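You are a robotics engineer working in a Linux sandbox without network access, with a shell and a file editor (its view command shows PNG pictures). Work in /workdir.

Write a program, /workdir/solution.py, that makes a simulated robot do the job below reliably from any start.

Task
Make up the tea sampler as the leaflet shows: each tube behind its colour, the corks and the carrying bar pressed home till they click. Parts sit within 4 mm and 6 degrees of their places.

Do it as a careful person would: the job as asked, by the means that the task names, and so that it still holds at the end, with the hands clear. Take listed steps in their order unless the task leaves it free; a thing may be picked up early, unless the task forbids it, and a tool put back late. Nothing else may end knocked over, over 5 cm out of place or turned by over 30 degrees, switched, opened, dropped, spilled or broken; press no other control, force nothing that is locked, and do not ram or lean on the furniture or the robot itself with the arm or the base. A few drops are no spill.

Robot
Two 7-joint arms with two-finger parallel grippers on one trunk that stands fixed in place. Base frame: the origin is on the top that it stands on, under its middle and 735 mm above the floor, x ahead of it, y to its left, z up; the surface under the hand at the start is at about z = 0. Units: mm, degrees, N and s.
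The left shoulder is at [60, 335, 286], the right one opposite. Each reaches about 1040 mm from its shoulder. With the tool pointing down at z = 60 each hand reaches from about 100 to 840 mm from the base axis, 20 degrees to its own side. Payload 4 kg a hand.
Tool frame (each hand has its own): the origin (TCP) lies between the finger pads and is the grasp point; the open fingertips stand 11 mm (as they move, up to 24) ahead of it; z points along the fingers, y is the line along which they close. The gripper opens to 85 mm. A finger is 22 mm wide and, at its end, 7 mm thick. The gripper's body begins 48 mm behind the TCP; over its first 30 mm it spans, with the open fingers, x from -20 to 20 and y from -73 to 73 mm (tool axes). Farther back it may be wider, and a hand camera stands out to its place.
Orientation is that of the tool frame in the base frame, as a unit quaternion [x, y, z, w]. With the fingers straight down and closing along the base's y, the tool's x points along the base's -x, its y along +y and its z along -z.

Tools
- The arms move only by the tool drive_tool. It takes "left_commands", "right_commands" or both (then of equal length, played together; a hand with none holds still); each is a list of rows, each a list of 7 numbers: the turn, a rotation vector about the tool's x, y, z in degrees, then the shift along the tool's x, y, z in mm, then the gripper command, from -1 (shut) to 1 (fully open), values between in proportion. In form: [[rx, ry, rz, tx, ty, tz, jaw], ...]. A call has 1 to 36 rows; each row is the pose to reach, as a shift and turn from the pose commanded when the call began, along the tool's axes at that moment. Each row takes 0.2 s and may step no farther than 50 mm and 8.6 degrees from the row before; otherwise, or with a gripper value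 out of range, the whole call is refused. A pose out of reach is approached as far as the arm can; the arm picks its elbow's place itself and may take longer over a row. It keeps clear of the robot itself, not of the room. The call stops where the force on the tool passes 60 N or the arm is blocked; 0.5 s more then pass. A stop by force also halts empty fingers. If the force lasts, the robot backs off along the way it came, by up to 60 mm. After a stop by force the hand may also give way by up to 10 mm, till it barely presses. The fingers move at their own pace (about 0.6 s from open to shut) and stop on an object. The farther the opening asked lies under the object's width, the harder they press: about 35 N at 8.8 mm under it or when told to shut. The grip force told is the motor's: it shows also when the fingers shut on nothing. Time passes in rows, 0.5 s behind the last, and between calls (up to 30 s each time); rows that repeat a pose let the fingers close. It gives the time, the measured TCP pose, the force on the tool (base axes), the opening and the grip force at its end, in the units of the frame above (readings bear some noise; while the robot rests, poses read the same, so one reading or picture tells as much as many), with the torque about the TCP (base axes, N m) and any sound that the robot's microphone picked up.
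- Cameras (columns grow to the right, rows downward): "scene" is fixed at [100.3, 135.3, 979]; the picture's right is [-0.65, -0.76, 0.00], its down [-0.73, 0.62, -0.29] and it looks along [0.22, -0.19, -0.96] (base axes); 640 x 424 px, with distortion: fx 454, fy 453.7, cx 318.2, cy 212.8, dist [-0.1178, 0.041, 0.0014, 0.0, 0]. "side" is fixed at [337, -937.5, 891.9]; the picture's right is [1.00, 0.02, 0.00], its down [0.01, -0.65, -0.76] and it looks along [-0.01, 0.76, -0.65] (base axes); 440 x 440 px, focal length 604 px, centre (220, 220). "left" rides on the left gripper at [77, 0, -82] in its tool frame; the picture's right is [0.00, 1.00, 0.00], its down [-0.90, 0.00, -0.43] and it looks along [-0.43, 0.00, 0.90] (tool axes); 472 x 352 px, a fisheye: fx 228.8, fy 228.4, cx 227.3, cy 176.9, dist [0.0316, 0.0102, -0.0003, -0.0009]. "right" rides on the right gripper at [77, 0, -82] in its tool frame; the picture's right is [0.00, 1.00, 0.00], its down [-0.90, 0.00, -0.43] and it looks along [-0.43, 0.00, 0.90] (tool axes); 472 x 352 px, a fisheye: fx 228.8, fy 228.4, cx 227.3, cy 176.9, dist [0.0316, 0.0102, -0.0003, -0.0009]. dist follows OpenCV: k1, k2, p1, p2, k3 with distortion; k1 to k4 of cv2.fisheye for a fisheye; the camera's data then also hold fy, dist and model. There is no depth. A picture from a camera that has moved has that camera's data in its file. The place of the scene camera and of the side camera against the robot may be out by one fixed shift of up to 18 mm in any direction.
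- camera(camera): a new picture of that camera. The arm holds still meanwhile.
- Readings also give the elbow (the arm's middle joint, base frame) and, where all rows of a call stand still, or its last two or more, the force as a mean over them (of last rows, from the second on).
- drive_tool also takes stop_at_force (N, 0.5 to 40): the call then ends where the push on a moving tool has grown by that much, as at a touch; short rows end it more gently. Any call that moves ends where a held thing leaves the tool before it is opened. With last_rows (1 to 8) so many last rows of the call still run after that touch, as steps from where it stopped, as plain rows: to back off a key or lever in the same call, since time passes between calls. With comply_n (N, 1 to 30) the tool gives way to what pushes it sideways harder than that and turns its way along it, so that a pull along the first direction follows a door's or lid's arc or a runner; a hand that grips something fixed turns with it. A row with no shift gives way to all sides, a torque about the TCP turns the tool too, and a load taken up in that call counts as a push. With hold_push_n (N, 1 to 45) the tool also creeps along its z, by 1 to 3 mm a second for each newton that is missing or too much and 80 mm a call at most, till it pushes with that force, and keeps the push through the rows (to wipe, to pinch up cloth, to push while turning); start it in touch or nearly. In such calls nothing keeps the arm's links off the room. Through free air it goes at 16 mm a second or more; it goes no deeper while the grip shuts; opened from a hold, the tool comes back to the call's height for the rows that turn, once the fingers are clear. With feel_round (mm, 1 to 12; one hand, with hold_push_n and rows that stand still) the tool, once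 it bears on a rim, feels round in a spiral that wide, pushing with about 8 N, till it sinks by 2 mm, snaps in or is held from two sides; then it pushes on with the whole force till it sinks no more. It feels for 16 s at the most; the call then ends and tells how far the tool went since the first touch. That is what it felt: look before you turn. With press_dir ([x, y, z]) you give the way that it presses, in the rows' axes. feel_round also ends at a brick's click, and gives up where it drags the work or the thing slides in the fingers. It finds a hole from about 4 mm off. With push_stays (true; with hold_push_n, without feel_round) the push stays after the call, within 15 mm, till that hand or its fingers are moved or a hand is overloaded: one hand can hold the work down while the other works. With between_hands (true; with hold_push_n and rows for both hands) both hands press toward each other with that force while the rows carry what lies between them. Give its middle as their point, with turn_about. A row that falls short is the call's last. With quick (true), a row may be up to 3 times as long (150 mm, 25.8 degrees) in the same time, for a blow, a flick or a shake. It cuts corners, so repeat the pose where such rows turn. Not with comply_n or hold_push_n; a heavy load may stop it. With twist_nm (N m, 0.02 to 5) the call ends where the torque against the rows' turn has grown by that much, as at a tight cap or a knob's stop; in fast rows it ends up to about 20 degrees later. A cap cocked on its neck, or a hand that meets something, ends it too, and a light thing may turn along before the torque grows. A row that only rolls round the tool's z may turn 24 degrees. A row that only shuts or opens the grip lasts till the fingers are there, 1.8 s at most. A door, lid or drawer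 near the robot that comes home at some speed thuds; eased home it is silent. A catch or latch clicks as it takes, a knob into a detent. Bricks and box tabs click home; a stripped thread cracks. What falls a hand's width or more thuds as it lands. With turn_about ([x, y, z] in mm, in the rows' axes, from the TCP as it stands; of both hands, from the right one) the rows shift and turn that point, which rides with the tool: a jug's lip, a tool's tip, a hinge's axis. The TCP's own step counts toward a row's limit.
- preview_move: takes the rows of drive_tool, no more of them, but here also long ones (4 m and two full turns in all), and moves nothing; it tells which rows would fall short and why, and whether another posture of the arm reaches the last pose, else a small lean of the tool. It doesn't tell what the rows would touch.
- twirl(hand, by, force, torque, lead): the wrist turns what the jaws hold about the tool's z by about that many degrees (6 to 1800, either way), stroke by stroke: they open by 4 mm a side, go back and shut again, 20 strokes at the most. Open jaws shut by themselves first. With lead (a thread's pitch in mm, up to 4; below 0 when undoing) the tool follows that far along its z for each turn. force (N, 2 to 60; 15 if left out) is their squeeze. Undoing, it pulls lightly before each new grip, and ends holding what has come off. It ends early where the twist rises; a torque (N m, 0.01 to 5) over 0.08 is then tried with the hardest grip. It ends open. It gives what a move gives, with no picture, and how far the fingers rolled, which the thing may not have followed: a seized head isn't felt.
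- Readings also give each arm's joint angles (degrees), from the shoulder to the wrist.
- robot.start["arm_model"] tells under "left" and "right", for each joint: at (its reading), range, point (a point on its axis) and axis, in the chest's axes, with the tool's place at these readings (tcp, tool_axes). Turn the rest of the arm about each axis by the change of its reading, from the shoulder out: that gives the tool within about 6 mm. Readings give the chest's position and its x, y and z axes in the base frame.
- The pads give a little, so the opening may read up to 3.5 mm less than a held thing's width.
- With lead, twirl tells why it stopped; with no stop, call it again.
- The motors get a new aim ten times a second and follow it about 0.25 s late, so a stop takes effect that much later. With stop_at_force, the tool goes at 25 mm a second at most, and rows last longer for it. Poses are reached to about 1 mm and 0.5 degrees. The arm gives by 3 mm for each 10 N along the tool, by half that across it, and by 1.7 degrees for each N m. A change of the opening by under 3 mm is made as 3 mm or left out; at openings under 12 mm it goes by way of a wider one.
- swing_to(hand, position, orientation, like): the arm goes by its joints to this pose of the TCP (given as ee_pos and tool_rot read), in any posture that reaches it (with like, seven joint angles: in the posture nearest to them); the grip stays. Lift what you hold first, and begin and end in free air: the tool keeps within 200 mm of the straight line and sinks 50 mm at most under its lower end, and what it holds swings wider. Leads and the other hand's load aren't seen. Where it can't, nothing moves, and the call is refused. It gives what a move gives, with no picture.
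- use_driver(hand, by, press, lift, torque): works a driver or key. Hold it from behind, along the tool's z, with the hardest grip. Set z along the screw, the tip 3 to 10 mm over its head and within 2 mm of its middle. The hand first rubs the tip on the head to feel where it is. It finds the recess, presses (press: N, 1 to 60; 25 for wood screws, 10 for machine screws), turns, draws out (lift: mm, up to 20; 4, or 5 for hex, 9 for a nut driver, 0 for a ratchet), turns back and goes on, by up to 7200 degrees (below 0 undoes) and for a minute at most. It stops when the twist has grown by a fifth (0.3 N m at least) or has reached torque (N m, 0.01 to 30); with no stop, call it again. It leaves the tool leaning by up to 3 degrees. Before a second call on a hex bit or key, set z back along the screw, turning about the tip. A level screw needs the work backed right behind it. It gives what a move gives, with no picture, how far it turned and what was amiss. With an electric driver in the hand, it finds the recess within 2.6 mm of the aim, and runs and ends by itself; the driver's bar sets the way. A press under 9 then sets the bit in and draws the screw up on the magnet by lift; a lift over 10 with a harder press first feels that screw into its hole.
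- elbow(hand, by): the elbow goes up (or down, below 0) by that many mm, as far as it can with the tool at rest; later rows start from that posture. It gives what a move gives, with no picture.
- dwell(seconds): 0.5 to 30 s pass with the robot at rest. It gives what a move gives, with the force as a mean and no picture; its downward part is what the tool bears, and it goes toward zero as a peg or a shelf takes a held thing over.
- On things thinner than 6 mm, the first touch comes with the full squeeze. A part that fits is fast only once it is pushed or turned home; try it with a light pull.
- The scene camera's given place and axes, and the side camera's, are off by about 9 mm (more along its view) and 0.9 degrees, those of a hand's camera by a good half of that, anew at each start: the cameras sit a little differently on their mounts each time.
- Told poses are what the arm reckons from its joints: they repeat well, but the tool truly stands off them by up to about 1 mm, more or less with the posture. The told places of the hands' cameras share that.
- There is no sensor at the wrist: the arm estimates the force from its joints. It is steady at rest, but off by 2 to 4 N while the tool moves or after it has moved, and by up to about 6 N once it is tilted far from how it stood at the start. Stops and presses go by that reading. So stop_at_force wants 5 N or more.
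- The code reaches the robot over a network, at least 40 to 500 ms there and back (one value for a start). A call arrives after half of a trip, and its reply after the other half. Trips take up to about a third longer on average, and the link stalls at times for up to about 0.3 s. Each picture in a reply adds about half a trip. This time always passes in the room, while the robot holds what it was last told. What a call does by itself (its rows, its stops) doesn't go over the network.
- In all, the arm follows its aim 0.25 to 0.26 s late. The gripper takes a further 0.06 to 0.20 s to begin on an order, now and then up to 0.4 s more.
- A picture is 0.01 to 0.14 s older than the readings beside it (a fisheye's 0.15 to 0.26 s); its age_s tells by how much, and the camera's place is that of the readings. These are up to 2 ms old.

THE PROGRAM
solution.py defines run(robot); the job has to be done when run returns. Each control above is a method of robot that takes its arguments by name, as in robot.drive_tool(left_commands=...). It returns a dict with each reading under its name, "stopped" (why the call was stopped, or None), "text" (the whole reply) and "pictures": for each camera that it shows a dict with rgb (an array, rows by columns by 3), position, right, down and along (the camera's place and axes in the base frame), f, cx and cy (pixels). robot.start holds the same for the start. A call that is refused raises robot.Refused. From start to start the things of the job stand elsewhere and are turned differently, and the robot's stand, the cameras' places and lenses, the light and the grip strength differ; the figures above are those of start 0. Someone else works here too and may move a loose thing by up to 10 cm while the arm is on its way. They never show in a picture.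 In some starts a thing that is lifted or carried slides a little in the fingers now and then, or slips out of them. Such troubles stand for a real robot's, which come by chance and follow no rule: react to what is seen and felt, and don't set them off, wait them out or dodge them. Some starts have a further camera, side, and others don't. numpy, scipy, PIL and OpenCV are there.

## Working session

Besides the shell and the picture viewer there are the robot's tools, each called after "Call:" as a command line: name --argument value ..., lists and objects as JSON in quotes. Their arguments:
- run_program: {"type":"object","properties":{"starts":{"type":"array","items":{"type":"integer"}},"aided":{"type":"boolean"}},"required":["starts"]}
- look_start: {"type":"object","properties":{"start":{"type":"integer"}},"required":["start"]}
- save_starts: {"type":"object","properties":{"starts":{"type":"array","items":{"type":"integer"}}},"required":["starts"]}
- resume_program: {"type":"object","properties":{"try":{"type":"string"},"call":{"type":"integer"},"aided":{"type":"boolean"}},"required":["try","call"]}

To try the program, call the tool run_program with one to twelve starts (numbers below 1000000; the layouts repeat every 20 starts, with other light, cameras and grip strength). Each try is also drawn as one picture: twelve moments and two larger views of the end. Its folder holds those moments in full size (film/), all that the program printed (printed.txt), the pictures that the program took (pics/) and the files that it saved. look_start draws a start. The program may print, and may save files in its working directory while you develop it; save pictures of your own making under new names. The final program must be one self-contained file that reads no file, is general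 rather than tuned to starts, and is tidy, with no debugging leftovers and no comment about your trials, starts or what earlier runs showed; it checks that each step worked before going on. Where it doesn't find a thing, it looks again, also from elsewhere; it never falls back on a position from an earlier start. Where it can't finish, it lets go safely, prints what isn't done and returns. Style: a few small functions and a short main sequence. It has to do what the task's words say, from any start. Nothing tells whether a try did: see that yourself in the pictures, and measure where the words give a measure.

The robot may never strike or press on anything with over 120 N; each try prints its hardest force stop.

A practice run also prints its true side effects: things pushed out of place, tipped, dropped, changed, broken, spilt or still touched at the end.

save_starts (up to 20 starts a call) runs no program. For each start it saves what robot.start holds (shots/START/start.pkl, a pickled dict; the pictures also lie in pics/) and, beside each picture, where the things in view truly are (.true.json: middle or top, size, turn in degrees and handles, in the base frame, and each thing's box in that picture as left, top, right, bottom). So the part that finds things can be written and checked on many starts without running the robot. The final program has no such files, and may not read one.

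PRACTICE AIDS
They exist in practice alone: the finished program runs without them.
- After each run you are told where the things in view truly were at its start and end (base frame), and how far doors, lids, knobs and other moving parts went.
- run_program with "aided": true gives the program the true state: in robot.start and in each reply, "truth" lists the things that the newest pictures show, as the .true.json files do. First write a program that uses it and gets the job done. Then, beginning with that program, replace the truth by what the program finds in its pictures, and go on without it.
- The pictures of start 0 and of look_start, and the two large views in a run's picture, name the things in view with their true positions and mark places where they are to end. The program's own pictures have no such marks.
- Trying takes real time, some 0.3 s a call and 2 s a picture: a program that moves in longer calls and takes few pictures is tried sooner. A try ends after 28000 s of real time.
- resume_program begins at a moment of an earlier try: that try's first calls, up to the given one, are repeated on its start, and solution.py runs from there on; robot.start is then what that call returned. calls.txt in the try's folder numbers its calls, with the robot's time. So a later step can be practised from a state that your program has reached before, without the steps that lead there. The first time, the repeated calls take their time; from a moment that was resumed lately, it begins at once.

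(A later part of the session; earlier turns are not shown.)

Call:
run_program --starts '[154,155,156,157,158,159,160,161,162,163,164,165]' --aided false

```text
start 154: the program ran to its end; ended at 569 s after 345 calls; force stops 0; side effects: none; picture: runs/045_start154/film.png
truly, at the start (base frame, mm): hole plate middle [311.0, -54.0, 21.0], turned -90.0 degrees; green tea tube middle [291.0, 146.0, 57.0], turned -90.0 degrees; yellow tea tube middle [291.0, 266.0, 57.0], turned -90.0 degrees; red tea tube middle [391.0, 176.0, 57.0], turned -90.0 degrees; blue tea tube middle [291.0, 206.0, 57.0], turned -90.0 degrees; white tea tube middle [391.0, 236.0, 57.0], turned -90.0 degrees; cork middle [291.0, -247.0, 22.0], turned -4.0 degrees; cork middle [301.0, -314.0, 22.0], turned -90.0 degrees; cork middle [301.0, -374.0, 22.0], turned -90.0 degrees; cork middle [381.0, -284.0, 22.0], turned -90.0 degrees; cork middle [381.0, -344.0, 22.0], turned -90.0 degrees; carrying bar middle [241.0, -54.0, 26.0], turned -90.0 degrees; sampler rack middle [413.0, -54.0, 79.0], turned -90.0 degrees; sampler work board middle [351.0, -54.0, 16.0], turned -90.0 degrees; sampler leaflet middle [618.0, -156.0, 133.0], turned -91.0 degrees
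truly, at the end (base frame, mm): hole plate middle [421.0, -53.0, 71.0], turned -90.0 degrees; green tea tube middle [420.0, 32.0, 75.0], turned -90.0 degrees; yellow tea tube middle [421.0, -11.0, 75.0], turned -100.0 degrees; red tea tube middle [421.0, -54.0, 75.0], turned -90.0 degrees; blue tea tube middle [421.0, -97.0, 75.0], turned -90.0 degrees; white tea tube middle [422.0, -140.0, 75.0], turned -90.0 degrees; cork middle [421.0, -97.0, 123.0], turned -4.0 degrees; cork middle [421.0, -11.0, 123.0], turned -105.0 degrees; cork middle [420.0, 32.0, 123.0], turned -90.0 degrees; cork middle [422.0, -140.0, 123.0], turned -90.0 degrees; cork middle [421.0, -54.0, 123.0], turned -90.0 degrees; carrying bar middle [421.0, -54.0, 147.0], turned -90.0 degrees; sampler leaflet middle [618.0, -156.0, 133.0], turned -91.0 degrees; sampler work board middle [351.0, -54.0, 16.0], turned -90.0 degrees; sampler rack middle [414.0, -54.0, 79.0], turned -90.0 degrees
All parts are in their places.

start 155: the program ran to its end; ended at 650 s after 348 calls; force stops 0; side effects: none; picture: runs/045_start155/film.png
truly, at the start (base frame, mm): hole plate middle [311.0, -4.0, 21.0], turned -90.0 degrees; green tea tube middle [291.0, 196.0, 57.0], turned -90.0 degrees; yellow tea tube middle [291.0, 316.0, 57.0], turned -90.0 degrees; red tea tube middle [391.0, 226.0, 57.0], turned -90.0 degrees; blue tea tube middle [291.0, 256.0, 57.0], turned -90.0 degrees; white tea tube middle [391.0, 286.0, 57.0], turned -90.0 degrees; cork middle [301.0, -204.0, 22.0], turned -90.0 degrees; cork middle [301.0, -264.0, 22.0], turned -90.0 degrees; cork middle [306.0, -337.0, 22.0], turned 35.0 degrees; cork middle [381.0, -234.0, 22.0], turned -90.0 degrees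; cork middle [381.0, -294.0, 22.0], turned -90.0 degrees; carrying bar middle [241.0, -4.0, 26.0], turned -90.0 degrees; sampler leaflet middle [624.0, -124.0, 133.0], turned -88.0 degrees; sampler rack middle [413.0, -4.0, 79.0], turned -90.0 degrees; sampler work board middle [351.0, -4.0, 16.0], turned -90.0 degrees
truly, at the end (base frame, mm): hole plate middle [421.0, -4.0, 71.0], turned -90.0 degrees; green tea tube middle [421.0, 82.0, 75.0], turned -90.0 degrees; yellow tea tube middle [421.0, 39.0, 75.0], turned -90.0 degrees; red tea tube middle [421.0, -4.0, 75.0], turned -90.0 degrees; blue tea tube middle [422.0, -47.0, 75.0], turned -90.0 degrees; white tea tube middle [422.0, -90.0, 75.0], turned -90.0 degrees; cork middle [422.0, -90.0, 123.0], turned -90.0 degrees; cork middle [421.0, -4.0, 123.0], turned -90.0 degrees; cork middle [421.0, 82.0, 123.0], turned 35.0 degrees; cork middle [422.0, -47.0, 123.0], turned -90.0 degrees; cork middle [421.0, 39.0, 123.0], turned -90.0 degrees; carrying bar middle [421.0, -4.0, 147.0], turned -90.0 degrees; sampler leaflet middle [624.0, -124.0, 133.0], turned -88.0 degrees; sampler work board middle [351.0, -4.0, 16.0], turned -90.0 degrees; sampler rack middle [414.0, -4.0, 79.0], turned -90.0 degrees
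All parts are in their places.

start 156: the program ran to its end; ended at 684 s after 378 calls; force stops 0; side effects: none; picture: runs/045_start156/film.png
truly, at the start (base frame, mm): hole plate middle [311.0, -104.0, 21.0], turned -90.0 degrees; green tea tube middle [291.0, 96.0, 57.0], turned -90.0 degrees; yellow tea tube middle [291.0, 216.0, 57.0], turned -90.0 degrees; red tea tube middle [391.0, 126.0, 57.0], turned -90.0 degrees; blue tea tube middle [291.0, 156.0, 57.0], turned -90.0 degrees; white tea tube middle [391.0, 186.0, 57.0], turned -90.0 degrees; cork middle [297.0, -316.0, 22.0], turned 103.0 degrees; cork middle [301.0, -364.0, 22.0], turned -90.0 degrees; cork middle [301.0, -424.0, 22.0], turned -90.0 degrees; cork middle [381.0, -334.0, 22.0], turned -90.0 degrees; cork middle [381.0, -394.0, 22.0], turned -90.0 degrees; carrying bar middle [241.0, -104.0, 26.0], turned -90.0 degrees; sampler rack middle [413.0, -104.0, 79.0], turned -90.0 degrees; sampler leaflet middle [616.0, -224.0, 133.0], turned -90.0 degrees; sampler work board middle [351.0, -104.0, 16.0], turned -90.0 degrees
truly, at the end (base frame, mm): hole plate middle [422.0, -104.0, 71.0], turned -90.0 degrees; green tea tube middle [422.0, -18.0, 75.0], turned -90.0 degrees; yellow tea tube middle [421.0, -62.0, 75.0], turned -90.0 degrees; red tea tube middle [422.0, -104.0, 75.0], turned -90.0 degrees; blue tea tube middle [422.0, -147.0, 75.0], turned -90.0 degrees; white tea tube middle [422.0, -191.0, 75.0], turned -90.0 degrees; cork middle [422.0, -191.0, 123.0], turned 88.0 degrees; cork middle [422.0, -104.0, 123.0], turned -90.0 degrees; cork middle [422.0, -18.0, 123.0], turned -26.0 degrees; cork middle [422.0, -147.0, 123.0], turned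 -89.0 degrees; cork middle [421.0, -62.0, 123.0], turned -90.0 degrees; carrying bar middle [421.0, -104.0, 147.0], turned -90.0 degrees; sampler leaflet middle [616.0, -224.0, 133.0], turned -90.0 degrees; sampler work board middle [351.0, -104.0, 16.0], turned -90.0 degrees; sampler rack middle [414.0, -104.0, 79.0], turned -90.0 degrees
cork: none is in sight
All parts are in their places.

start 157: the program ran to its end; ended at 634 s after 347 calls; force stops 0; side effects: none; picture: runs/045_start157/film.png
truly, at the start (base frame, mm): hole plate middle [311.0, -54.0, 21.0], turned -90.0 degrees; green tea tube middle [291.0, 146.0, 57.0], turned -90.0 degrees; yellow tea tube middle [291.0, 266.0, 57.0], turned -90.0 degrees; red tea tube middle [391.0, 176.0, 57.0], turned -90.0 degrees; blue tea tube middle [291.0, 206.0, 57.0], turned -90.0 degrees; white tea tube middle [391.0, 236.0, 57.0], turned -90.0 degrees; cork middle [301.0, -254.0, 22.0], turned -90.0 degrees; cork middle [301.0, -314.0, 22.0], turned -90.0 degrees; cork middle [319.0, -392.0, 22.0], turned 149.0 degrees; cork middle [397.0, -282.0, 22.0], turned 87.0 degrees; cork middle [388.0, -356.0, 22.0], turned -132.0 degrees; carrying bar middle [241.0, -54.0, 26.0], turned -90.0 degrees; sampler rack middle [413.0, -54.0, 79.0], turned -90.0 degrees; sampler leaflet middle [629.0, -171.0, 133.0], turned -89.0 degrees; sampler work board middle [351.0, -54.0, 16.0], turned -90.0 degrees
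truly, at the end (base frame, mm): hole plate middle [422.0, -53.0, 71.0], turned -90.0 degrees; green tea tube middle [422.0, 33.0, 75.0], turned -100.0 degrees; yellow tea tube middle [422.0, -10.0, 75.0], turned -90.0 degrees; red tea tube middle [422.0, -54.0, 75.0], turned -102.0 degrees; blue tea tube middle [422.0, -96.0, 75.0], turned -90.0 degrees; white tea tube middle [422.0, -140.0, 75.0], turned -90.0 degrees; cork middle [422.0, -140.0, 123.0], turned -90.0 degrees; cork middle [422.0, -10.0, 123.0], turned -105.0 degrees; cork middle [422.0, 33.0, 123.0], turned 150.0 degrees; cork middle [422.0, -96.0, 123.0], turned 72.0 degrees; cork middle [422.0, -54.0, 123.0], turned -132.0 degrees; carrying bar middle [421.0, -54.0, 147.0], turned -90.0 degrees; sampler leaflet middle [629.0, -171.0, 133.0], turned -89.0 degrees; sampler work board middle [351.0, -54.0, 16.0], turned -90.0 degrees; sampler rack middle [414.0, -54.0, 79.0], turned -90.0 degrees
All parts are in their places.

start 158: the program ran to its end; ended at 671 s after 416 calls; force stops 0; side effects: none; picture: runs/045_start158/film.png
truly, at the start (base frame, mm): hole plate middle [311.0, -4.0, 21.0], turned -90.0 degrees; green tea tube middle [291.0, 196.0, 57.0], turned -90.0 degrees; yellow tea tube middle [291.0, 316.0, 57.0], turned -90.0 degrees; red tea tube middle [391.0, 226.0, 57.0], turned -90.0 degrees; blue tea tube middle [291.0, 256.0, 57.0], turned -90.0 degrees; white tea tube middle [391.0, 286.0, 57.0], turned -90.0 degrees; cork middle [301.0, -204.0, 22.0], turned -90.0 degrees; cork middle [301.0, -264.0, 22.0], turned -90.0 degrees; cork middle [311.0, -334.0, 22.0], turned -151.0 degrees; cork middle [381.0, -234.0, 22.0], turned -90.0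 degrees; cork middle [390.0, -296.0, 22.0], turned 145.0 degrees; carrying bar middle [241.0, -4.0, 26.0], turned -90.0 degrees; sampler leaflet middle [622.0, -141.0, 133.0], turned -88.0 degrees; sampler work board middle [351.0, -4.0, 16.0], turned -90.0 degrees; sampler rack middle [413.0, -4.0, 79.0], turned -90.0 degrees
truly, at the end (base frame, mm): hole plate middle [422.0, -3.0, 71.0], turned -90.0 degrees; green tea tube middle [422.0, 83.0, 75.0], turned -90.0 degrees; yellow tea tube middle [422.0, 39.0, 75.0], turned -90.0 degrees; red tea tube middle [422.0, -4.0, 75.0], turned -90.0 degrees; blue tea tube middle [422.0, -46.0, 75.0], turned -90.0 degrees; white tea tube middle [422.0, -90.0, 75.0], turned -90.0 degrees; cork middle [422.0, -46.0, 123.0], turned -90.0 degrees; cork middle [422.0, -4.0, 123.0], turned -90.0 degrees; cork middle [422.0, 83.0, 123.0], turned -152.0 degrees; cork middle [422.0, -90.0, 123.0], turned -90.0 degrees; cork middle [422.0, 39.0, 123.0], turned 146.0 degrees; carrying bar middle [421.0, -4.0, 147.0], turned -90.0 degrees; sampler leaflet middle [622.0, -141.0, 133.0], turned -88.0 degrees; sampler work board middle [351.0, -4.0, 16.0], turned -90.0 degrees; sampler rack middle [414.0, -4.0, 79.0], turned -90.0 degrees
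All parts are in their places.

start 159: the program ran to its end; ended at 600 s after 348 calls; force stops 0; side effects: none; picture: runs/045_start159/film.png
truly, at the start (base frame, mm): hole plate middle [311.0, -54.0, 21.0], turned -90.0 degrees; green tea tube middle [291.0, 146.0, 57.0], turned -90.0 degrees; yellow tea tube middle [291.0, 266.0, 57.0], turned -90.0 degrees; red tea tube middle [391.0, 176.0, 57.0], turned -90.0 degrees; blue tea tube middle [291.0, 206.0, 57.0], turned -90.0 degrees; white tea tube middle [391.0, 236.0, 57.0], turned -90.0 degrees; cork middle [289.0, -274.0, 22.0], turned 90.0 degrees; cork middle [301.0, -314.0, 22.0], turned -90.0 degrees; cork middle [301.0, -374.0, 22.0], turned -90.0 degrees; cork middle [381.0, -284.0, 22.0], turned -90.0 degrees; cork middle [387.0, -334.0, 22.0], turned -59.0 degrees; carrying bar middle [241.0, -54.0, 26.0], turned -90.0 degrees; sampler rack middle [413.0, -54.0, 79.0], turned -90.0 degrees; sampler leaflet middle [626.0, -198.0, 133.0], turned -89.0 degrees; sampler work board middle [351.0, -54.0, 16.0], turned -90.0 degrees
truly, at the end (base frame, mm): hole plate middle [422.0, -53.0, 71.0], turned -90.0 degrees; green tea tube middle [422.0, 32.0, 75.0], turned -90.0 degrees; yellow tea tube middle [421.0, -11.0, 75.0], turned -90.0 degrees; red tea tube middle [422.0, -54.0, 75.0], turned -83.0 degrees; blue tea tube middle [422.0, -96.0, 75.0], turned -90.0 degrees; white tea tube middle [422.0, -139.0, 75.0], turned -90.0 degrees; cork middle [422.0, -139.0, 123.0], turned 61.0 degrees; cork middle [421.0, -11.0, 123.0], turned -105.0 degrees; cork middle [422.0, 32.0, 123.0], turned -90.0 degrees; cork middle [422.0, -96.0, 123.0], turned -90.0 degrees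; cork middle [422.0, -54.0, 123.0], turned -60.0 degrees; carrying bar middle [421.0, -54.0, 147.0], turned -90.0 degrees; sampler leaflet middle [626.0, -198.0, 133.0], turned -89.0 degrees; sampler work board middle [351.0, -54.0, 16.0], turned -90.0 degrees; sampler rack middle [414.0, -54.0, 79.0], turned -90.0 degrees
All parts are in their places.

start 160: the program ran to its end; ended at 597 s after 347 calls; force stops 0; side effects: none; picture: runs/045_start160/film.png
truly, at the start (base frame, mm): hole plate middle [311.0, -4.0, 21.0], turned -90.0 degrees; green tea tube middle [291.0, 196.0, 57.0], turned -90.0 degrees; yellow tea tube middle [291.0, 316.0, 57.0], turned -90.0 degrees; red tea tube middle [391.0, 226.0, 57.0], turned -90.0 degrees; blue tea tube middle [291.0, 256.0, 57.0], turned -90.0 degrees; white tea tube middle [391.0, 286.0, 57.0], turned -90.0 degrees; cork middle [297.0, -191.0, 22.0], turned 30.0 degrees; cork middle [301.0, -264.0, 22.0], turned -90.0 degrees; cork middle [301.0, -324.0, 22.0], turned -90.0 degrees; cork middle [381.0, -234.0, 22.0], turned -90.0 degrees; cork middle [381.0, -294.0, 22.0], turned -90.0 degrees; carrying bar middle [241.0, -4.0, 26.0], turned -90.0 degrees; sampler leaflet middle [615.0, -132.0, 133.0], turned -89.0 degrees; sampler rack middle [414.0, -4.0, 79.0], turned -90.0 degrees; sampler work board middle [351.0, -4.0, 16.0], turned -90.0 degrees
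truly, at the end (base frame, mm): hole plate middle [421.0, -4.0, 71.0], turned -90.0 degrees; green tea tube middle [421.0, 82.0, 75.0], turned -90.0 degrees; yellow tea tube middle [421.0, 39.0, 75.0], turned -90.0 degrees; red tea tube middle [421.0, -4.0, 75.0], turned -90.0 degrees; blue tea tube middle [422.0, -47.0, 75.0], turned -90.0 degrees; white tea tube middle [422.0, -90.0, 75.0], turned -90.0 degrees; cork middle [422.0, -90.0, 123.0], turned 29.0 degrees; cork middle [421.0, -4.0, 123.0], turned -90.0 degrees; cork middle [421.0, 39.0, 123.0], turned -90.0 degrees; cork middle [422.0, -47.0, 123.0], turned -90.0 degrees; cork middle [421.0, 82.0, 123.0], turned -90.0 degrees; carrying bar middle [421.0, -4.0, 147.0], turned -90.0 degrees; sampler leaflet middle [615.0, -132.0, 133.0], turned -89.0 degrees; sampler work board middle [351.0, -4.0, 16.0], turned -90.0 degrees; sampler rack middle [414.0, -4.0, 79.0], turned -90.0 degrees
All parts are in their places.

start 161: the program ran to its end; ended at 613 s after 360 calls; force stops 0; side effects: none; picture: runs/045_start161/film.png
truly, at the start (base frame, mm): hole plate middle [317.0, 30.0, 21.0], turned -82.0 degrees; green tea tube middle [291.0, 246.0, 57.0], turned -90.0 degrees; yellow tea tube middle [291.0, 366.0, 57.0], turned -90.0 degrees; red tea tube middle [391.0, 276.0, 57.0], turned -90.0 degrees; blue tea tube middle [291.0, 306.0, 57.0], turned -90.0 degrees; white tea tube middle [391.0, 336.0, 57.0], turned -90.0 degrees; cork middle [315.0, -146.0, 22.0], turned -95.0 degrees; cork middle [301.0, -214.0, 22.0], turned -90.0 degrees; cork middle [301.0, -274.0, 22.0], turned -90.0 degrees; cork middle [381.0, -184.0, 22.0], turned -90.0 degrees; cork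 middle [381.0, -244.0, 22.0], turned -90.0 degrees; carrying bar middle [241.0, 46.0, 26.0], turned -90.0 degrees; sampler leaflet middle [627.0, -57.0, 133.0], turned -90.0 degrees; sampler rack middle [414.0, 46.0, 79.0], turned -90.0 degrees; sampler work board middle [351.0, 46.0, 16.0], turned -90.0 degrees
truly, at the end (base frame, mm): hole plate middle [422.0, 47.0, 71.0], turned -90.0 degrees; green tea tube middle [422.0, 133.0, 75.0], turned -90.0 degrees; yellow tea tube middle [421.0, 89.0, 75.0], turned -90.0 degrees; red tea tube middle [422.0, 46.0, 75.0], turned -90.0 degrees; blue tea tube middle [422.0, 4.0, 75.0], turned -90.0 degrees; white tea tube middle [422.0, -39.0, 75.0], turned -90.0 degrees; cork middle [422.0, 46.0, 123.0], turned -96.0 degrees; cork middle [422.0, 4.0, 123.0], turned -90.0 degrees; cork middle [421.0, 89.0, 123.0], turned -90.0 degrees; cork middle [422.0, -39.0, 123.0], turned -90.0 degrees; cork middle [422.0, 133.0, 123.0], turned -87.0 degrees; carrying bar middle [421.0, 46.0, 147.0], turned -90.0 degrees; sampler leaflet middle [627.0, -57.0, 133.0], turned -90.0 degrees; sampler work board middle [351.0, 46.0, 16.0], turned -90.0 degrees; sampler rack middle [414.0, 46.0, 79.0], turned -90.0 degrees
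All parts are in their places.

start 162: the program ran to its end; ended at 706 s after 364 calls; force stops 0; side effects: none; picture: runs/045_start162/film.png
truly, at the start (base frame, mm): hole plate middle [289.0, -1.0, 21.0], turned 91.0 degrees; green tea tube middle [291.0, 196.0, 57.0], turned -90.0 degrees; yellow tea tube middle [291.0, 316.0, 57.0], turned -90.0 degrees; red tea tube middle [391.0, 226.0, 57.0], turned -90.0 degrees; blue tea tube middle [291.0, 256.0, 57.0], turned -90.0 degrees; white tea tube middle [391.0, 286.0, 57.0], turned -90.0 degrees; cork middle [301.0, -204.0, 22.0], turned -90.0 degrees; cork middle [301.0, -264.0, 22.0], turned -90.0 degrees; cork middle [295.0, -309.0, 22.0], turned 176.0 degrees; cork middle [381.0, -234.0, 22.0], turned -90.0 degrees; cork middle [381.0, -294.0, 22.0], turned -90.0 degrees; carrying bar middle [241.0, -4.0, 26.0], turned -90.0 degrees; sampler leaflet middle [617.0, -142.0, 133.0], turned -90.0 degrees; sampler rack middle [413.0, -4.0, 79.0], turned -90.0 degrees; sampler work board middle [351.0, -4.0, 16.0], turned -90.0 degrees
truly, at the end (base frame, mm): hole plate middle [422.0, -3.0, 71.0], turned 90.0 degrees; green tea tube middle [421.0, 83.0, 75.0], turned -97.0 degrees; yellow tea tube middle [422.0, 39.0, 75.0], turned -102.0 degrees; red tea tube middle [422.0, -3.0, 75.0], turned -90.0 degrees; blue tea tube middle [422.0, -47.0, 75.0], turned -79.0 degrees; white tea tube middle [422.0, -90.0, 75.0], turned -78.0 degrees; cork middle [422.0, -47.0, 123.0], turned -90.0 degrees; cork middle [422.0, -3.0, 123.0], turned -90.0 degrees; cork middle [421.0, 83.0, 123.0], turned 161.0 degrees; cork middle [422.0, -90.0, 123.0], turned -90.0 degrees; cork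 middle [422.0, 39.0, 123.0], turned -90.0 degrees; carrying bar middle [421.0, -4.0, 147.0], turned -90.0 degrees; sampler leaflet middle [617.0, -142.0, 133.0], turned -90.0 degrees; sampler work board middle [351.0, -4.0, 16.0], turned -90.0 degrees; sampler rack middle [414.0, -4.0, 79.0], turned -90.0 degrees
All parts are in their places.

start 163: the program ran to its end; ended at 804 s after 428 calls; force stops 0; side effects: none; picture: runs/045_start163/film.png
truly, at the start (base frame, mm): hole plate middle [308.0, 21.0, 21.0], turned -98.0 degrees; green tea tube middle [291.0, 196.0, 57.0], turned -90.0 degrees; yellow tea tube middle [291.0, 316.0, 57.0], turned -90.0 degrees; red tea tube middle [391.0, 226.0, 57.0], turned -90.0 degrees; blue tea tube middle [291.0, 256.0, 57.0], turned -90.0 degrees; white tea tube middle [391.0, 286.0, 57.0], turned -90.0 degrees; cork middle [319.0, -193.0, 22.0], turned -76.0 degrees; cork middle [315.0, -255.0, 22.0], turned 52.0 degrees; cork middle [301.0, -324.0, 22.0], turned -90.0 degrees; cork middle [381.0, -234.0, 22.0], turned -90.0 degrees; cork middle [381.0, -294.0, 22.0], turned -90.0 degrees; carrying bar middle [241.0, -4.0, 26.0], turned -90.0 degrees; sampler leaflet middle [620.0, -163.0, 133.0], turned -89.0 degrees; sampler rack middle [413.0, -4.0, 79.0], turned -90.0 degrees; sampler work board middle [351.0, -4.0, 16.0], turned -90.0 degrees
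truly, at the end (base frame, mm): hole plate middle [422.0, -4.0, 71.0], turned -90.0 degrees; green tea tube middle [422.0, 82.0, 75.0], turned -90.0 degrees; yellow tea tube middle [422.0, 39.0, 75.0], turned -77.0 degrees; red tea tube middle [421.0, -4.0, 75.0], turned -90.0 degrees; blue tea tube middle [422.0, -47.0, 75.0], turned -90.0 degrees; white tea tube middle [422.0, -90.0, 75.0], turned -81.0 degrees; cork middle [422.0, -47.0, 123.0], turned -76.0 degrees; cork middle [421.0, -4.0, 123.0], turned 52.0 degrees; cork middle [422.0, 82.0, 123.0], turned -90.0 degrees; cork middle [422.0, -90.0, 123.0], turned -90.0 degrees; cork middle [422.0, 39.0, 123.0], turned -90.0 degrees; carrying bar middle [421.0, -4.0, 147.0], turned -90.0 degrees; sampler leaflet middle [620.0, -163.0, 133.0], turned -89.0 degrees; sampler work board middle [351.0, -4.0, 16.0], turned -90.0 degrees; sampler rack middle [414.0, -4.0, 79.0], turned -90.0 degrees
carrying bar: it slipped from the fingers
All parts are in their places.

start 164: the program ran to its end; ended at 683 s after 417 calls; force stops 0; side effects: none; picture: runs/045_start164/film.png
truly, at the start (base frame, mm): hole plate middle [311.0, -4.0, 21.0], turned -90.0 degrees; green tea tube middle [291.0, 196.0, 57.0], turned -90.0 degrees; yellow tea tube middle [291.0, 316.0, 57.0], turned -90.0 degrees; red tea tube middle [391.0, 226.0, 57.0], turned -90.0 degrees; blue tea tube middle [291.0, 256.0, 57.0], turned -90.0 degrees; white tea tube middle [391.0, 286.0, 57.0], turned -90.0 degrees; cork middle [305.0, -213.0, 22.0], turned 85.0 degrees; cork middle [301.0, -264.0, 22.0], turned -90.0 degrees; cork middle [301.0, -324.0, 22.0], turned -90.0 degrees; cork middle [376.0, -223.0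, 22.0], turned 115.0 degrees; cork middle [381.0, -294.0, 22.0], turned -90.0 degrees; carrying bar middle [241.0, -4.0, 26.0], turned -90.0 degrees; sampler rack middle [413.0, -4.0, 79.0], turned -90.0 degrees; sampler work board middle [351.0, -4.0, 16.0], turned -90.0 degrees; sampler leaflet middle [615.0, -144.0, 133.0], turned -90.0 degrees
truly, at the end (base frame, mm): hole plate middle [422.0, -3.0, 71.0], turned -90.0 degrees; green tea tube middle [422.0, 82.0, 75.0], turned -91.0 degrees; yellow tea tube middle [422.0, 40.0, 75.0], turned -90.0 degrees; red tea tube middle [422.0, -4.0, 75.0], turned -91.0 degrees; blue tea tube middle [422.0, -46.0, 75.0], turned -90.0 degrees; white tea tube middle [421.0, -90.0, 75.0], turned -90.0 degrees; cork middle [421.0, -90.0, 123.0], turned 84.0 degrees; cork middle [422.0, -46.0, 123.0], turned -90.0 degrees; cork middle [422.0, 82.0, 123.0], turned -90.0 degrees; cork middle [422.0, -4.0, 123.0], turned 116.0 degrees; cork middle [422.0, 40.0, 123.0], turned -90.0 degrees; carrying bar middle [421.0, -4.0, 147.0], turned -90.0 degrees; sampler leaflet middle [615.0, -144.0, 133.0], turned -90.0 degrees; sampler work board middle [351.0, -4.0, 16.0], turned -90.0 degrees; sampler rack middle [414.0, -4.0, 79.0], turned -90.0 degrees
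All parts are in their places.

start 165: the program ran to its end; ended at 657 s after 384 calls; force stops 0; side effects: none; picture: runs/045_start165/film.png
truly, at the start (base frame, mm): hole plate middle [330.0, 9.0, 18.0], turned -89.0 degrees; green tea tube middle [291.0, 246.0, 57.0], turned -90.0 degrees; yellow tea tube middle [291.0, 366.0, 57.0], turned -90.0 degrees; red tea tube middle [391.0, 276.0, 57.0], turned -90.0 degrees; blue tea tube middle [291.0, 306.0, 57.0], turned -90.0 degrees; white tea tube middle [391.0, 336.0, 57.0], turned -90.0 degrees; cork middle [292.0, -160.0, 22.0], turned 127.0 degrees; cork middle [301.0, -214.0, 22.0], turned -90.0 degrees; cork middle [283.0, -269.0, 22.0], turned 51.0 degrees; cork middle [381.0, -184.0, 22.0], turned -90.0 degrees; cork middle [381.0, -244.0, 22.0], turned -90.0 degrees; carrying bar middle [241.0, 46.0, 26.0], turned -90.0 degrees; sampler leaflet middle [623.0, -84.0, 133.0], turned -89.0 degrees; sampler rack middle [414.0, 46.0, 79.0], turned -90.0 degrees; sampler work board middle [351.0, 46.0, 16.0], turned -90.0 degrees
truly, at the end (base frame, mm): hole plate middle [421.0, 47.0, 71.0], turned -90.0 degrees; green tea tube middle [421.0, 132.0, 75.0], turned -90.0 degrees; yellow tea tube middle [422.0, 89.0, 75.0], turned -90.0 degrees; red tea tube middle [421.0, 46.0, 75.0], turned -90.0 degrees; blue tea tube middle [421.0, 3.0, 75.0], turned -90.0 degrees; white tea tube middle [422.0, -40.0, 75.0], turned -90.0 degrees; cork middle [421.0, 3.0, 123.0], turned 127.0 degrees; cork middle [422.0, 89.0, 123.0], turned -95.0 degrees; cork middle [421.0, 132.0, 123.0], turned 6.0 degrees; cork middle [422.0, -40.0, 123.0], turned -90.0 degrees; cork middle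 [421.0, 46.0, 123.0], turned -90.0 degrees; carrying bar middle [421.0, 46.0, 147.0], turned -90.0 degrees; sampler leaflet middle [623.0, -84.0, 133.0], turned -89.0 degrees; sampler work board middle [351.0, 46.0, 16.0], turned -90.0 degrees; sampler rack middle [414.0, 46.0, 79.0], turned -90.0 degrees
cork: none is in sight
cork: none is in sight
All parts are in their places.
```

```bash
cd /workdir; python3 summ.py runs/045*; for s in 156 165; do echo == $s; grep -n -B12 -A12 "none is in sight" runs/045_start$s/log.txt | grep -v "^[0-9]*-#.* F \[" | cut -c1-200; done
```

```text
045_start154 SLID hole plate[0.4, -0.4, -3.7, 0.0, 0.0, 0.2]|SLID cork[0.1, -0.0, 2.3, 0.0, -0.0, 0.0]
045_start155 
045_start156 RIM cork [0.12 0.64 0.08] |SLID cork[0.5, -0.0, 2.5, 0.0, 0.0, -0.0]|cork: none is in sight
045_start157 
045_start158 RIM tube [ 0.09 -0.26 -0.53] |RIM tube [0.21 0.25 0.1 ] |RIM tube [ 0.32 0.01 -1.21] |RIM tube [0.09 0.47 0.23] |RIM tube [ 0.41 -0.02 -0.35] |RIM tube [ 0.3 -0.15 0.24] |RIM tube [ 0.07 -0.2 -0.28] |RIM tube [-0.04 -0.41 0.6 ] |RIM cork [-0.08 0.65 0.12] 
045_start159 SLID tube[0.2, -0.0, -2.8, 0.0, -0.0, 0.0]
045_start160 
045_start161 RIM cork [ 0.04 0.38 -0. ] 
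045_start162 SLID tube[-0.2, -0.0, -6.4, 0.0, 0.0, 0.0]|RIM cork [-0.21 0.37 0.76] |RIM cork [-0.12 0.35 -0.38] 
045_start163 RIM cork [0.12 1.49 0.7 ] |RIM cork [-0.1 -0.28 0.61] |#345 655.5 r line_up ['heard: thud', 'stopped in row 5 (right hand): the held thing left th|carrying bar: it slipped from the fingers|is_in_place carrying bar 0 False|RIM carrying bar [ 0.18 -0.29 2.64] |RIM carrying bar [0.04 0.56 2.74] |RIM carrying bar [ 0.3  0.68 -0.06] |RIM carrying bar [0.05 0.19 2.54] |RIM carrying bar [0.26 0.02 2.64] |RIM carrying bar [0.07 0.35 2.44] 
045_start164 RIM cork [ 0.07 -0.  0.65] |RIM cork [ 0.1 -0.05 0.63] |RIM cork [0.33 0.02 0.8 ] |RIM cork [0.46 0.51 0.94] |RIM cork [ 0.08 0.71 -0.31] |RIM cork [-0.25 0.74 0.02] |RIM cork [-0.36 0.73 -0. ] |RIM cork [0.27 0.48 0.34] |RIM cork [0.41 0.59 0.35] 
045_start165 cork: none is in sight|cork: none is in sight
== 156
506-#313 PIC 073_r_inspect
507-    locate cork_outline [ 323.3  -409.25   35.      0.      0.     -0.24] score 0.07 d [ 4.43 -3.21  0.    0.    0.   -0.  ] 
508-    cork_posture lean 94 [ 334.74 -428.09  -45.24] score 0.17 
509-    choose_grip turn -90 tilt -0 reach 303
513-#317 PIC 074_r_inspect
514-    locate cork_outline [ 326.19 -219.5    35.      0.      0.     -0.24] score 0.15 d [-5.47 -3.45  0.    0.    0.   -0.  ] 
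515-    cork_posture lean 71 [ 320.69 -212.73   89.76] score 0.32 
516-    choose_grip turn -0 tilt -0 reach 294
517:PRINT cork: none is in sight
520-#320 PIC 075_r_find
522-#322 PIC 076_r_find
523-    search (343,-462):0.78 (472,-480):0.28 (444,-234):0.23 (371,-424):0.23 (370,-479):0.23 (477,-365):0.20 (406,-478):0.20 (294,-479):0.20 (446,-480):0.19 (382,-221):0.18 (230,-479):0.18 (496,-413
525-#324 PIC 077_r_find
527-#326 PIC 078_r_find
528-    search (444,-3):0.51 (380,-151):0.42 (443,-58):0.38 (383,-24):0.37 (380,-67):0.35 (448,-187):0.34 (380,-183):0.34 (382,-109):0.34 (383,-225):0.33 (446,-88):0.31 (243,-209):0.31 (438,-160):0.29
529-    choose_grip turn -165 tilt -0 reach 316
== 165
476-    is_in_place cork 43.0 True
478-#298 PIC 068_r_find
480-#300 PIC 069_r_find
481-    search (282,-270):0.71 (443,-81):0.34 (383,-84):0.31 (477,-326):0.31 (469,-78):0.29 (411,-83):0.27 (300,-229):0.25 (370,-326):0.25 (335,-324):0.24 (500,-73):0.22 (283,-350):0.21 (499,-263):0.2
482-    choose_grip turn -60 tilt 5 reach 252
485-#303 PIC 070_r_inspect
486-    locate cork_outline [ 282.64 -269.81   35.      0.      0.     -0.08] score 0.35 d [0.2 0.1 0.  0.  0.  0. ] 
487-    cork_posture lean 0 [ 282.43 -269.91   -0.08] score 0.48 
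488:PRINT cork: none is in sight
491-#306 PIC 071_r_find
493-#308 PIC 072_r_find
494-    search (282,-269):0.70 (475,-330):0.32 (332,-331):0.29 (369,-329):0.26 (294,-232):0.25 (501,-197):0.25 (290,-330):0.24 (477,-184):0.23 (499,-266):0.23 (429,-330):0.23 (501,-113):0.23 (450,-54)
496-#310 PIC 073_r_find
498-#312 PIC 074_r_find
499-    search (379,-73):0.45 (442,152):0.43 (451,70):0.43 (379,41):0.40 (380,125):0.40 (382,84):0.38 (443,96):0.37 (379,-33):0.34 (381,-2):0.34 (440,-63):0.32 (237,-72):0.32 (323,-63):0.32
500-    choose_grip turn -60 tilt 5 reach 252
--
510-#319 PIC 076_r_inspect
511-    locate cork_outline [ 473.43 -334.76   35.      0.      0.     -0.08] score 0.18 d [-1.92 -4.58  0.    0.    0.    0.  ] 
512-    cork_posture lean 71 [ 489.64 -336.25   -0.08] score 0.36 
513-    choose_grip turn -165 tilt -0 reach 325
517-#323 PIC 077_r_inspect
518-    locate cork_outline [238.07 -71.02  35.     0.     0.    -0.08] score 0.42 d [1.36 0.82 0.   0.   0.   0.  ] 
519-    cork_posture lean 71 [243.34 -50.95  -0.08] score 0.45 
520-    choose_grip turn -0 tilt -0 reach 345
521:PRINT cork: none is in sight
524-#326 PIC 078_r_find
526-#328 PIC 079_r_find
527-    search (282,-269):0.60 (300,-250):0.40 (383,-79):0.34 (480,-324):0.29 (295,-324):0.28 (470,-56):0.28 (406,-60):0.26 (308,-85):0.25 (432,-321):0.24 (334,-66):0.24 (337,-324):0.24 (432,-62):0.24
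529-#330 PIC 080_r_find
531-#332 PIC 081_r_find
532-    search (388,-97):0.39 (433,131):0.37 (380,83):0.37 (397,203):0.37 (424,-102):0.37 (323,177):0.35 (382,-71):0.35 (443,178):0.35 (384,169):0.34 (440,97):0.34 (382,138):0.34 (244,-70):0.33
533-    choose_grip turn -45 tilt 5 reach 258
```

```bash
cd /workdir; grep -n -A130 "carrying bar: it slipped" runs/045_start163/log.txt | grep -v " err \[" | cut -c1-210 | sed 's/ el \[.*\] j [-0-9 ]*//' | head -130
```

```text
555:PRINT carrying bar: it slipped from the fingers
556-#346 657.0 r is_in_place   [239.7, -4.6, 240.8] F [-1.6, 1.7, -4.1] w 0.0 29.3
557-#347 659.2 r is_in_place swing_to  [239.4, -4.8, 240.3] F [-0.1, -0.9, -0.7] w 0.0 29.2
558-#348 661.4 r is_in_place   [420.1, -4.4, 229.6] F [0.9, 0.1, -0.7] w 0.0 29.1
559-#349 PIC 077_r_is_in_place
560-    look_at_rack rack [420.52  -4.05  -0.24] share 0.91
561-    locate bar_outline [420.79  -6.05 155.5    0.     0.    -0.24] score 0.13 d [ 0.28 -2.    0.    0.    0.    0.  ] 
562-#350 663.3 r is_in_place   [405.7, 16.4, 229.8] F [-0.4, -1.4, -2.7] w 0.0 29.9
563-#351 PIC 078_r_is_in_place
564-    look_at_rack rack [419.76  -3.82  -0.34] share 0.90
565-    locate bar_outline [421.34  -3.05 155.5    0.     0.    -0.34] score 0.12 d [1.58 0.78 0.   0.   0.   0.  ] 
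566-    is_in_place carrying bar 0 False
567-#352 666.2 r find   [289.4, -53.7, 259.3] F [-0.4, 1.4, 0.2] w 85.3 0.1
568-#353 PIC 079_r_find
569-#354 669.0 r find   [289.8, -53.4, 259.6] F [0.6, 0.6, -1.6] w 85.3 0.0
570-#355 PIC 080_r_find
571-    search (149,2):0.67 (379,-7):0.61 (379,20):0.59 (148,-25):0.54
572-#356 673.4 r find   [378.0, -318.7, 259.7] F [1.4, 3.1, -1.1] w 85.3 0.0
573-#357 PIC 081_r_find
574-#358 676.2 r find   [377.9, -319.1, 259.8] F [1.1, 1.7, -0.7] w 85.3 0.0
575-#359 PIC 082_r_find
576-    search (295,-264):0.48 (338,-262):0.39 (377,-275):0.37 (221,-265):0.37
577-    choose_grip turn -90 tilt 0 reach 356
578-#360 681.2 r inspect   [149.3, 2.2, 199.7] F [0.9, 0.4, -3.1] w 32.5 0.0
579-#361 PIC 083_r_inspect
580-#362 683.0 r inspect   [149.8, 27.1, 199.5] F [-0.3, -0.2, -0.5] w 32.5 0.0
581-#363 688.5 r inspect  {'stop_at_force': 12} [149.9, 27.1, 88.8] F [-1.4, -0.6, 0.3] w 32.5 0.2
582-#364 PIC 084_r_inspect
583-    locate bar_outline [141.63  -0.16  19.64   0.36  -0.01  -1.95] score 0.77 d [ -7.58  -2.68 -14.36   0.36   0.    -0.11] 
584-#365 692.5 r pick  {'stop_at_force': 12} [141.1, -0.0, 58.2] F [-0.2, 1.7, 0.0] w 32.5 0.0
585-#366 694.7 r pick  {'stop_at_force': 8} [141.1, -0.7, 31.8] F [-0.5, -1.2, 0.1] w 32.5 0.1
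586-#367 696.4 r pick   [141.1, -0.5, 32.0] F [-0.9, -1.3, -0.9] w 17.9 39.1
587-#368 697.9 r pick   [142.2, -0.3, 61.9] F [-0.3, -0.1, -0.9] w 17.9 40.1
588-    pick carrying bar held [ -0.4    0.   -12.36   0.13   0.13  90.32]
589-#369 699.7 r line_up   [141.7, -0.4, 200.2] F [0.1, -0.7, -3.0] w 17.9 39.9
590-#370 701.7 r line_up   [290.1, -4.0, 203.3] F [1.1, 0.8, -1.0] w 17.9 39.5
591-#371 PIC 085_r_line_up
592-    look_at_rack rack [420.44  -4.53  -0.22] share 0.93
593-    see_held carrying bar slid [0. 0. 0. 0. 0. 0.]
594-#372 704.1 r enter   [420.8, -5.5, 203.2] F [1.5, 0.1, -0.7] w 17.9 39.3
596-#373 706.0 r enter  {'stop_at_force': 8} [420.9, -4.9, 187.1] F [0.1, 0.1, 0.7] w 17.9 40.0
598-#374 709.5 r enter  {'stop_at_force': 5} [420.6, -5.2, 181.0] F [1.8, 0.7, -0.2] w 17.9 40.0['stopped in row 13 (right hand): touch']
600-    enter carrying bar False off [ 0.18 -0.29  2.64] clicked False
601-#375 710.8 r line_up   [420.6, -4.5, 200.1] F [1.4, -0.2, -2.1] w 17.9 39.8
602-#376 712.0 r line_up swing_to  [420.4, -4.4, 199.9] F [1.5, -0.3, -2.2] w 17.9 40.2
603-#377 713.9 r line_up   [290.4, -4.8, 203.2] F [0.6, 0.4, -1.3] w 17.9 39.6
604-#378 PIC 086_r_line_up
605-    look_at_rack rack [420.19  -4.58  -0.18] share 0.95
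606-    see_held carrying bar slid [0. 0. 0. 0. 0. 0.]
607-#379 716.3 r enter   [420.7, -6.7, 203.4] F [-0.9, 0.0, -0.4] w 17.9 40.2
609-#380 718.1 r enter  {'stop_at_force': 8} [420.1, -6.3, 187.0] F [0.9, 0.9, -1.4] w 17.9 39.4
611-#381 721.0 r enter  {'stop_at_force': 5} [420.2, -5.9, 181.1] F [-0.9, 1.6, 1.3] w 17.9 40.1['stopped in row 10 (right hand): touch']
613-    enter carrying bar False off [0.04 0.56 2.74] clicked False
614-#382 722.3 r line_up   [420.3, -6.6, 199.5] F [-0.4, 0.5, -3.7] w 17.9 39.4
615-#383 723.4 r line_up swing_to  [419.9, -6.5, 199.1] F [1.2, 1.5, -1.6] w 17.9 39.8
616-#384 725.3 r line_up   [289.7, -4.3, 203.2] F [1.8, 0.1, -1.1] w 17.9 40.2
617-#385 PIC 087_r_line_up
618-    look_at_rack rack [420.03  -4.38  -0.2 ] share 0.96
619-    see_held carrying bar slid [0. 0. 0. 0. 0. 0.]
620-#386 727.7 r enter   [420.6, -3.6, 203.2] F [-1.1, 1.3, -2.3] w 17.9 39.8
622-#387 729.6 r enter  {'stop_at_force': 8} [419.9, -3.3, 187.3] F [1.4, 1.5, 0.6] w 17.9 39.9
624-#388 733.9 r enter  {'stop_at_force': 5} [420.3, -2.6, 178.3] F [0.2, 2.2, -1.6] w 17.9 39.9['stopped in row 17 (right hand): touch']
626-    enter carrying bar False off [ 0.3   0.68 -0.06] clicked False
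627-#389 735.1 r line_up   [420.1, -3.3, 200.4] F [-0.1, 1.5, -2.9] w 17.9 40.0
628-#390 736.3 r line_up swing_to  [419.9, -3.1, 200.2] F [-1.2, 0.9, -2.5] w 17.9 40.1
629-#391 738.1 r line_up   [290.2, -4.2, 203.2] F [2.2, -0.5, -2.3] w 17.9 40.0
630-#392 PIC 088_r_line_up
631-    look_at_rack rack [420.55  -4.8   -0.2 ] share 0.93
632-    see_held carrying bar slid [0. 0. 0. 0. 0. 0.]
633-#393 740.6 r enter   [419.4, -5.2, 203.5] F [-1.0, 0.2, -1.5] w 17.9 40.0
635-#394 742.4 r enter  {'stop_at_force': 8} [418.5, -5.2, 187.2] F [0.3, 0.0, -0.7] w 17.9 39.5
637-#395 745.8 r enter  {'stop_at_force': 5} [419.1, -5.0, 180.9] F [-1.0, 0.5, 1.3] w 17.9 40.2['stopped in row 12 (right hand): touch']
639-    enter carrying bar False off [0.05 0.19 2.54] clicked False
640-#396 747.0 r line_up   [418.5, -5.0, 200.0] F [3.1, 1.8, -1.2] w 17.9 39.6
641-#397 748.1 r line_up swing_to  [418.4, -5.0, 200.0] F [3.1, 1.9, -1.2] w 17.9 40.1
642-#398 750.0 r line_up   [290.8, -5.2, 202.7] F [0.6, 0.5, -1.8] w 17.9 40.1
643-#399 PIC 089_r_line_up
644-    look_at_rack rack [420.22  -4.94  -0.22] share 0.93
645-    see_held carrying bar slid [0. 0. 0. 0. 0. 0.]
646-#400 752.5 r enter   [421.8, -5.8, 203.4] F [-0.3, -0.1, -3.1] w 17.9 39.6
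648-#401 754.3 r enter  {'stop_at_force': 8} [421.7, -5.5, 187.5] F [1.1, -0.1, -1.2] w 17.9 40.2
650-#402 757.7 r enter  {'stop_at_force': 5} [422.0, -5.3, 181.0] F [1.0, 0.8, 1.4] w 17.9 39.6['stopped in row 13 (right hand): touch']
652-    enter carrying bar False off [0.26 0.02 2.64] clicked False
653-#403 759.0 r line_up   [421.7, -5.5, 199.9] F [1.4, -0.2, -0.8] w 17.9 39.7
654-#404 760.1 r line_up swing_to  [421.7, -5.5, 199.9] F [1.9, 0.2, -1.4] w 17.9 40.1
655-#405 761.9 r line_up   [289.7, -4.9, 203.0] F [1.0, 0.3, -1.5] w 17.9 39.3
656-#406 PIC 090_r_line_up
657-    look_at_rack rack [420.25  -4.58  -0.22] share 0.93
658-    see_held carrying bar slid [0. 0. 0. 0. 0. 0.]
659-#407 764.4 r enter   [420.4, -7.9, 202.7] F [-0.5, 0.0, -1.1] w 17.9 40.1
661-#408 766.2 r enter  {'stop_at_force': 8} [420.3, -8.2, 187.4] F [1.7, 0.2, -0.3] w 17.9 39.9
663-#409 769.9 r enter  {'stop_at_force': 5} [420.3, -7.6, 180.8] F [1.1, 0.1, 0.7] w 17.9 40.0['stopped in row 14 (right hand): touch']
665-    enter carrying bar False off [0.07 0.35 2.44] clicked False
666-#410 771.1 r line_up   [420.5, -8.4, 200.1] F [1.0, 1.5, -2.2] w 17.9 39.9
667-#411 772.2 r line_up swing_to  [420.4, -8.5, 199.7] F [0.9, 1.5, -2.2] w 17.9 40.0
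668-#412 774.1 r line_up   [289.7, -4.7, 203.0] F [0.6, 0.9, -2.0] w 17.9 39.6
669-#413 PIC 091_r_line_up
670-    look_at_rack rack [420.19  -4.7   -0.23] share 0.93
671-    see_held carrying bar slid [0. 0. 0. 0. 0. 0.]
672-#414 776.5 r enter   [420.4, -2.7, 203.3] F [-0.1, 1.0, -1.6] w 17.9 40.0
674-#415 778.4 r enter  {'stop_at_force': 8} [419.9, -2.0, 187.1] F [0.0, -1.0, -0.8] w 17.9 40.0
676-#416 783.0 r enter  {'stop_at_force': 5} [420.1, -2.4, 173.4] F [1.2, 1.1, -0.5] w 17.9 39.7
678-    enter carrying bar True off [-0.1  -0.34 -4.96] clicked False
679-#417 784.4 r insert  {'stop_at_force': 8} [420.1, -2.2, 171.3] F [1.8, 0.8, 1.6] w 17.9 40.0['stopped in row 3 (right hand): touch']
680-#418 PIC 092_r_insert
681-    see_held carrying bar slid [0. 0. 0. 0. 0. 0.]
682-#419 787.0 r press  {'hold_push_n': 12} [420.4, -1.5, 171.2] F [0.0, -1.5, 10.8] w 17.9 40.1
683-#420 789.1 r press  {'hold_push_n': 18} [420.4, -1.3, 171.1] F [-0.2, -1.6, 17.8] w 17.9 39.5
684-#421 791.1 r press  {'hold_push_n': 24} [420.3, -1.6, 169.9] F [-2.9, -3.8, 21.8] w 17.9 39.7['heard: snap']
685-    press True
```

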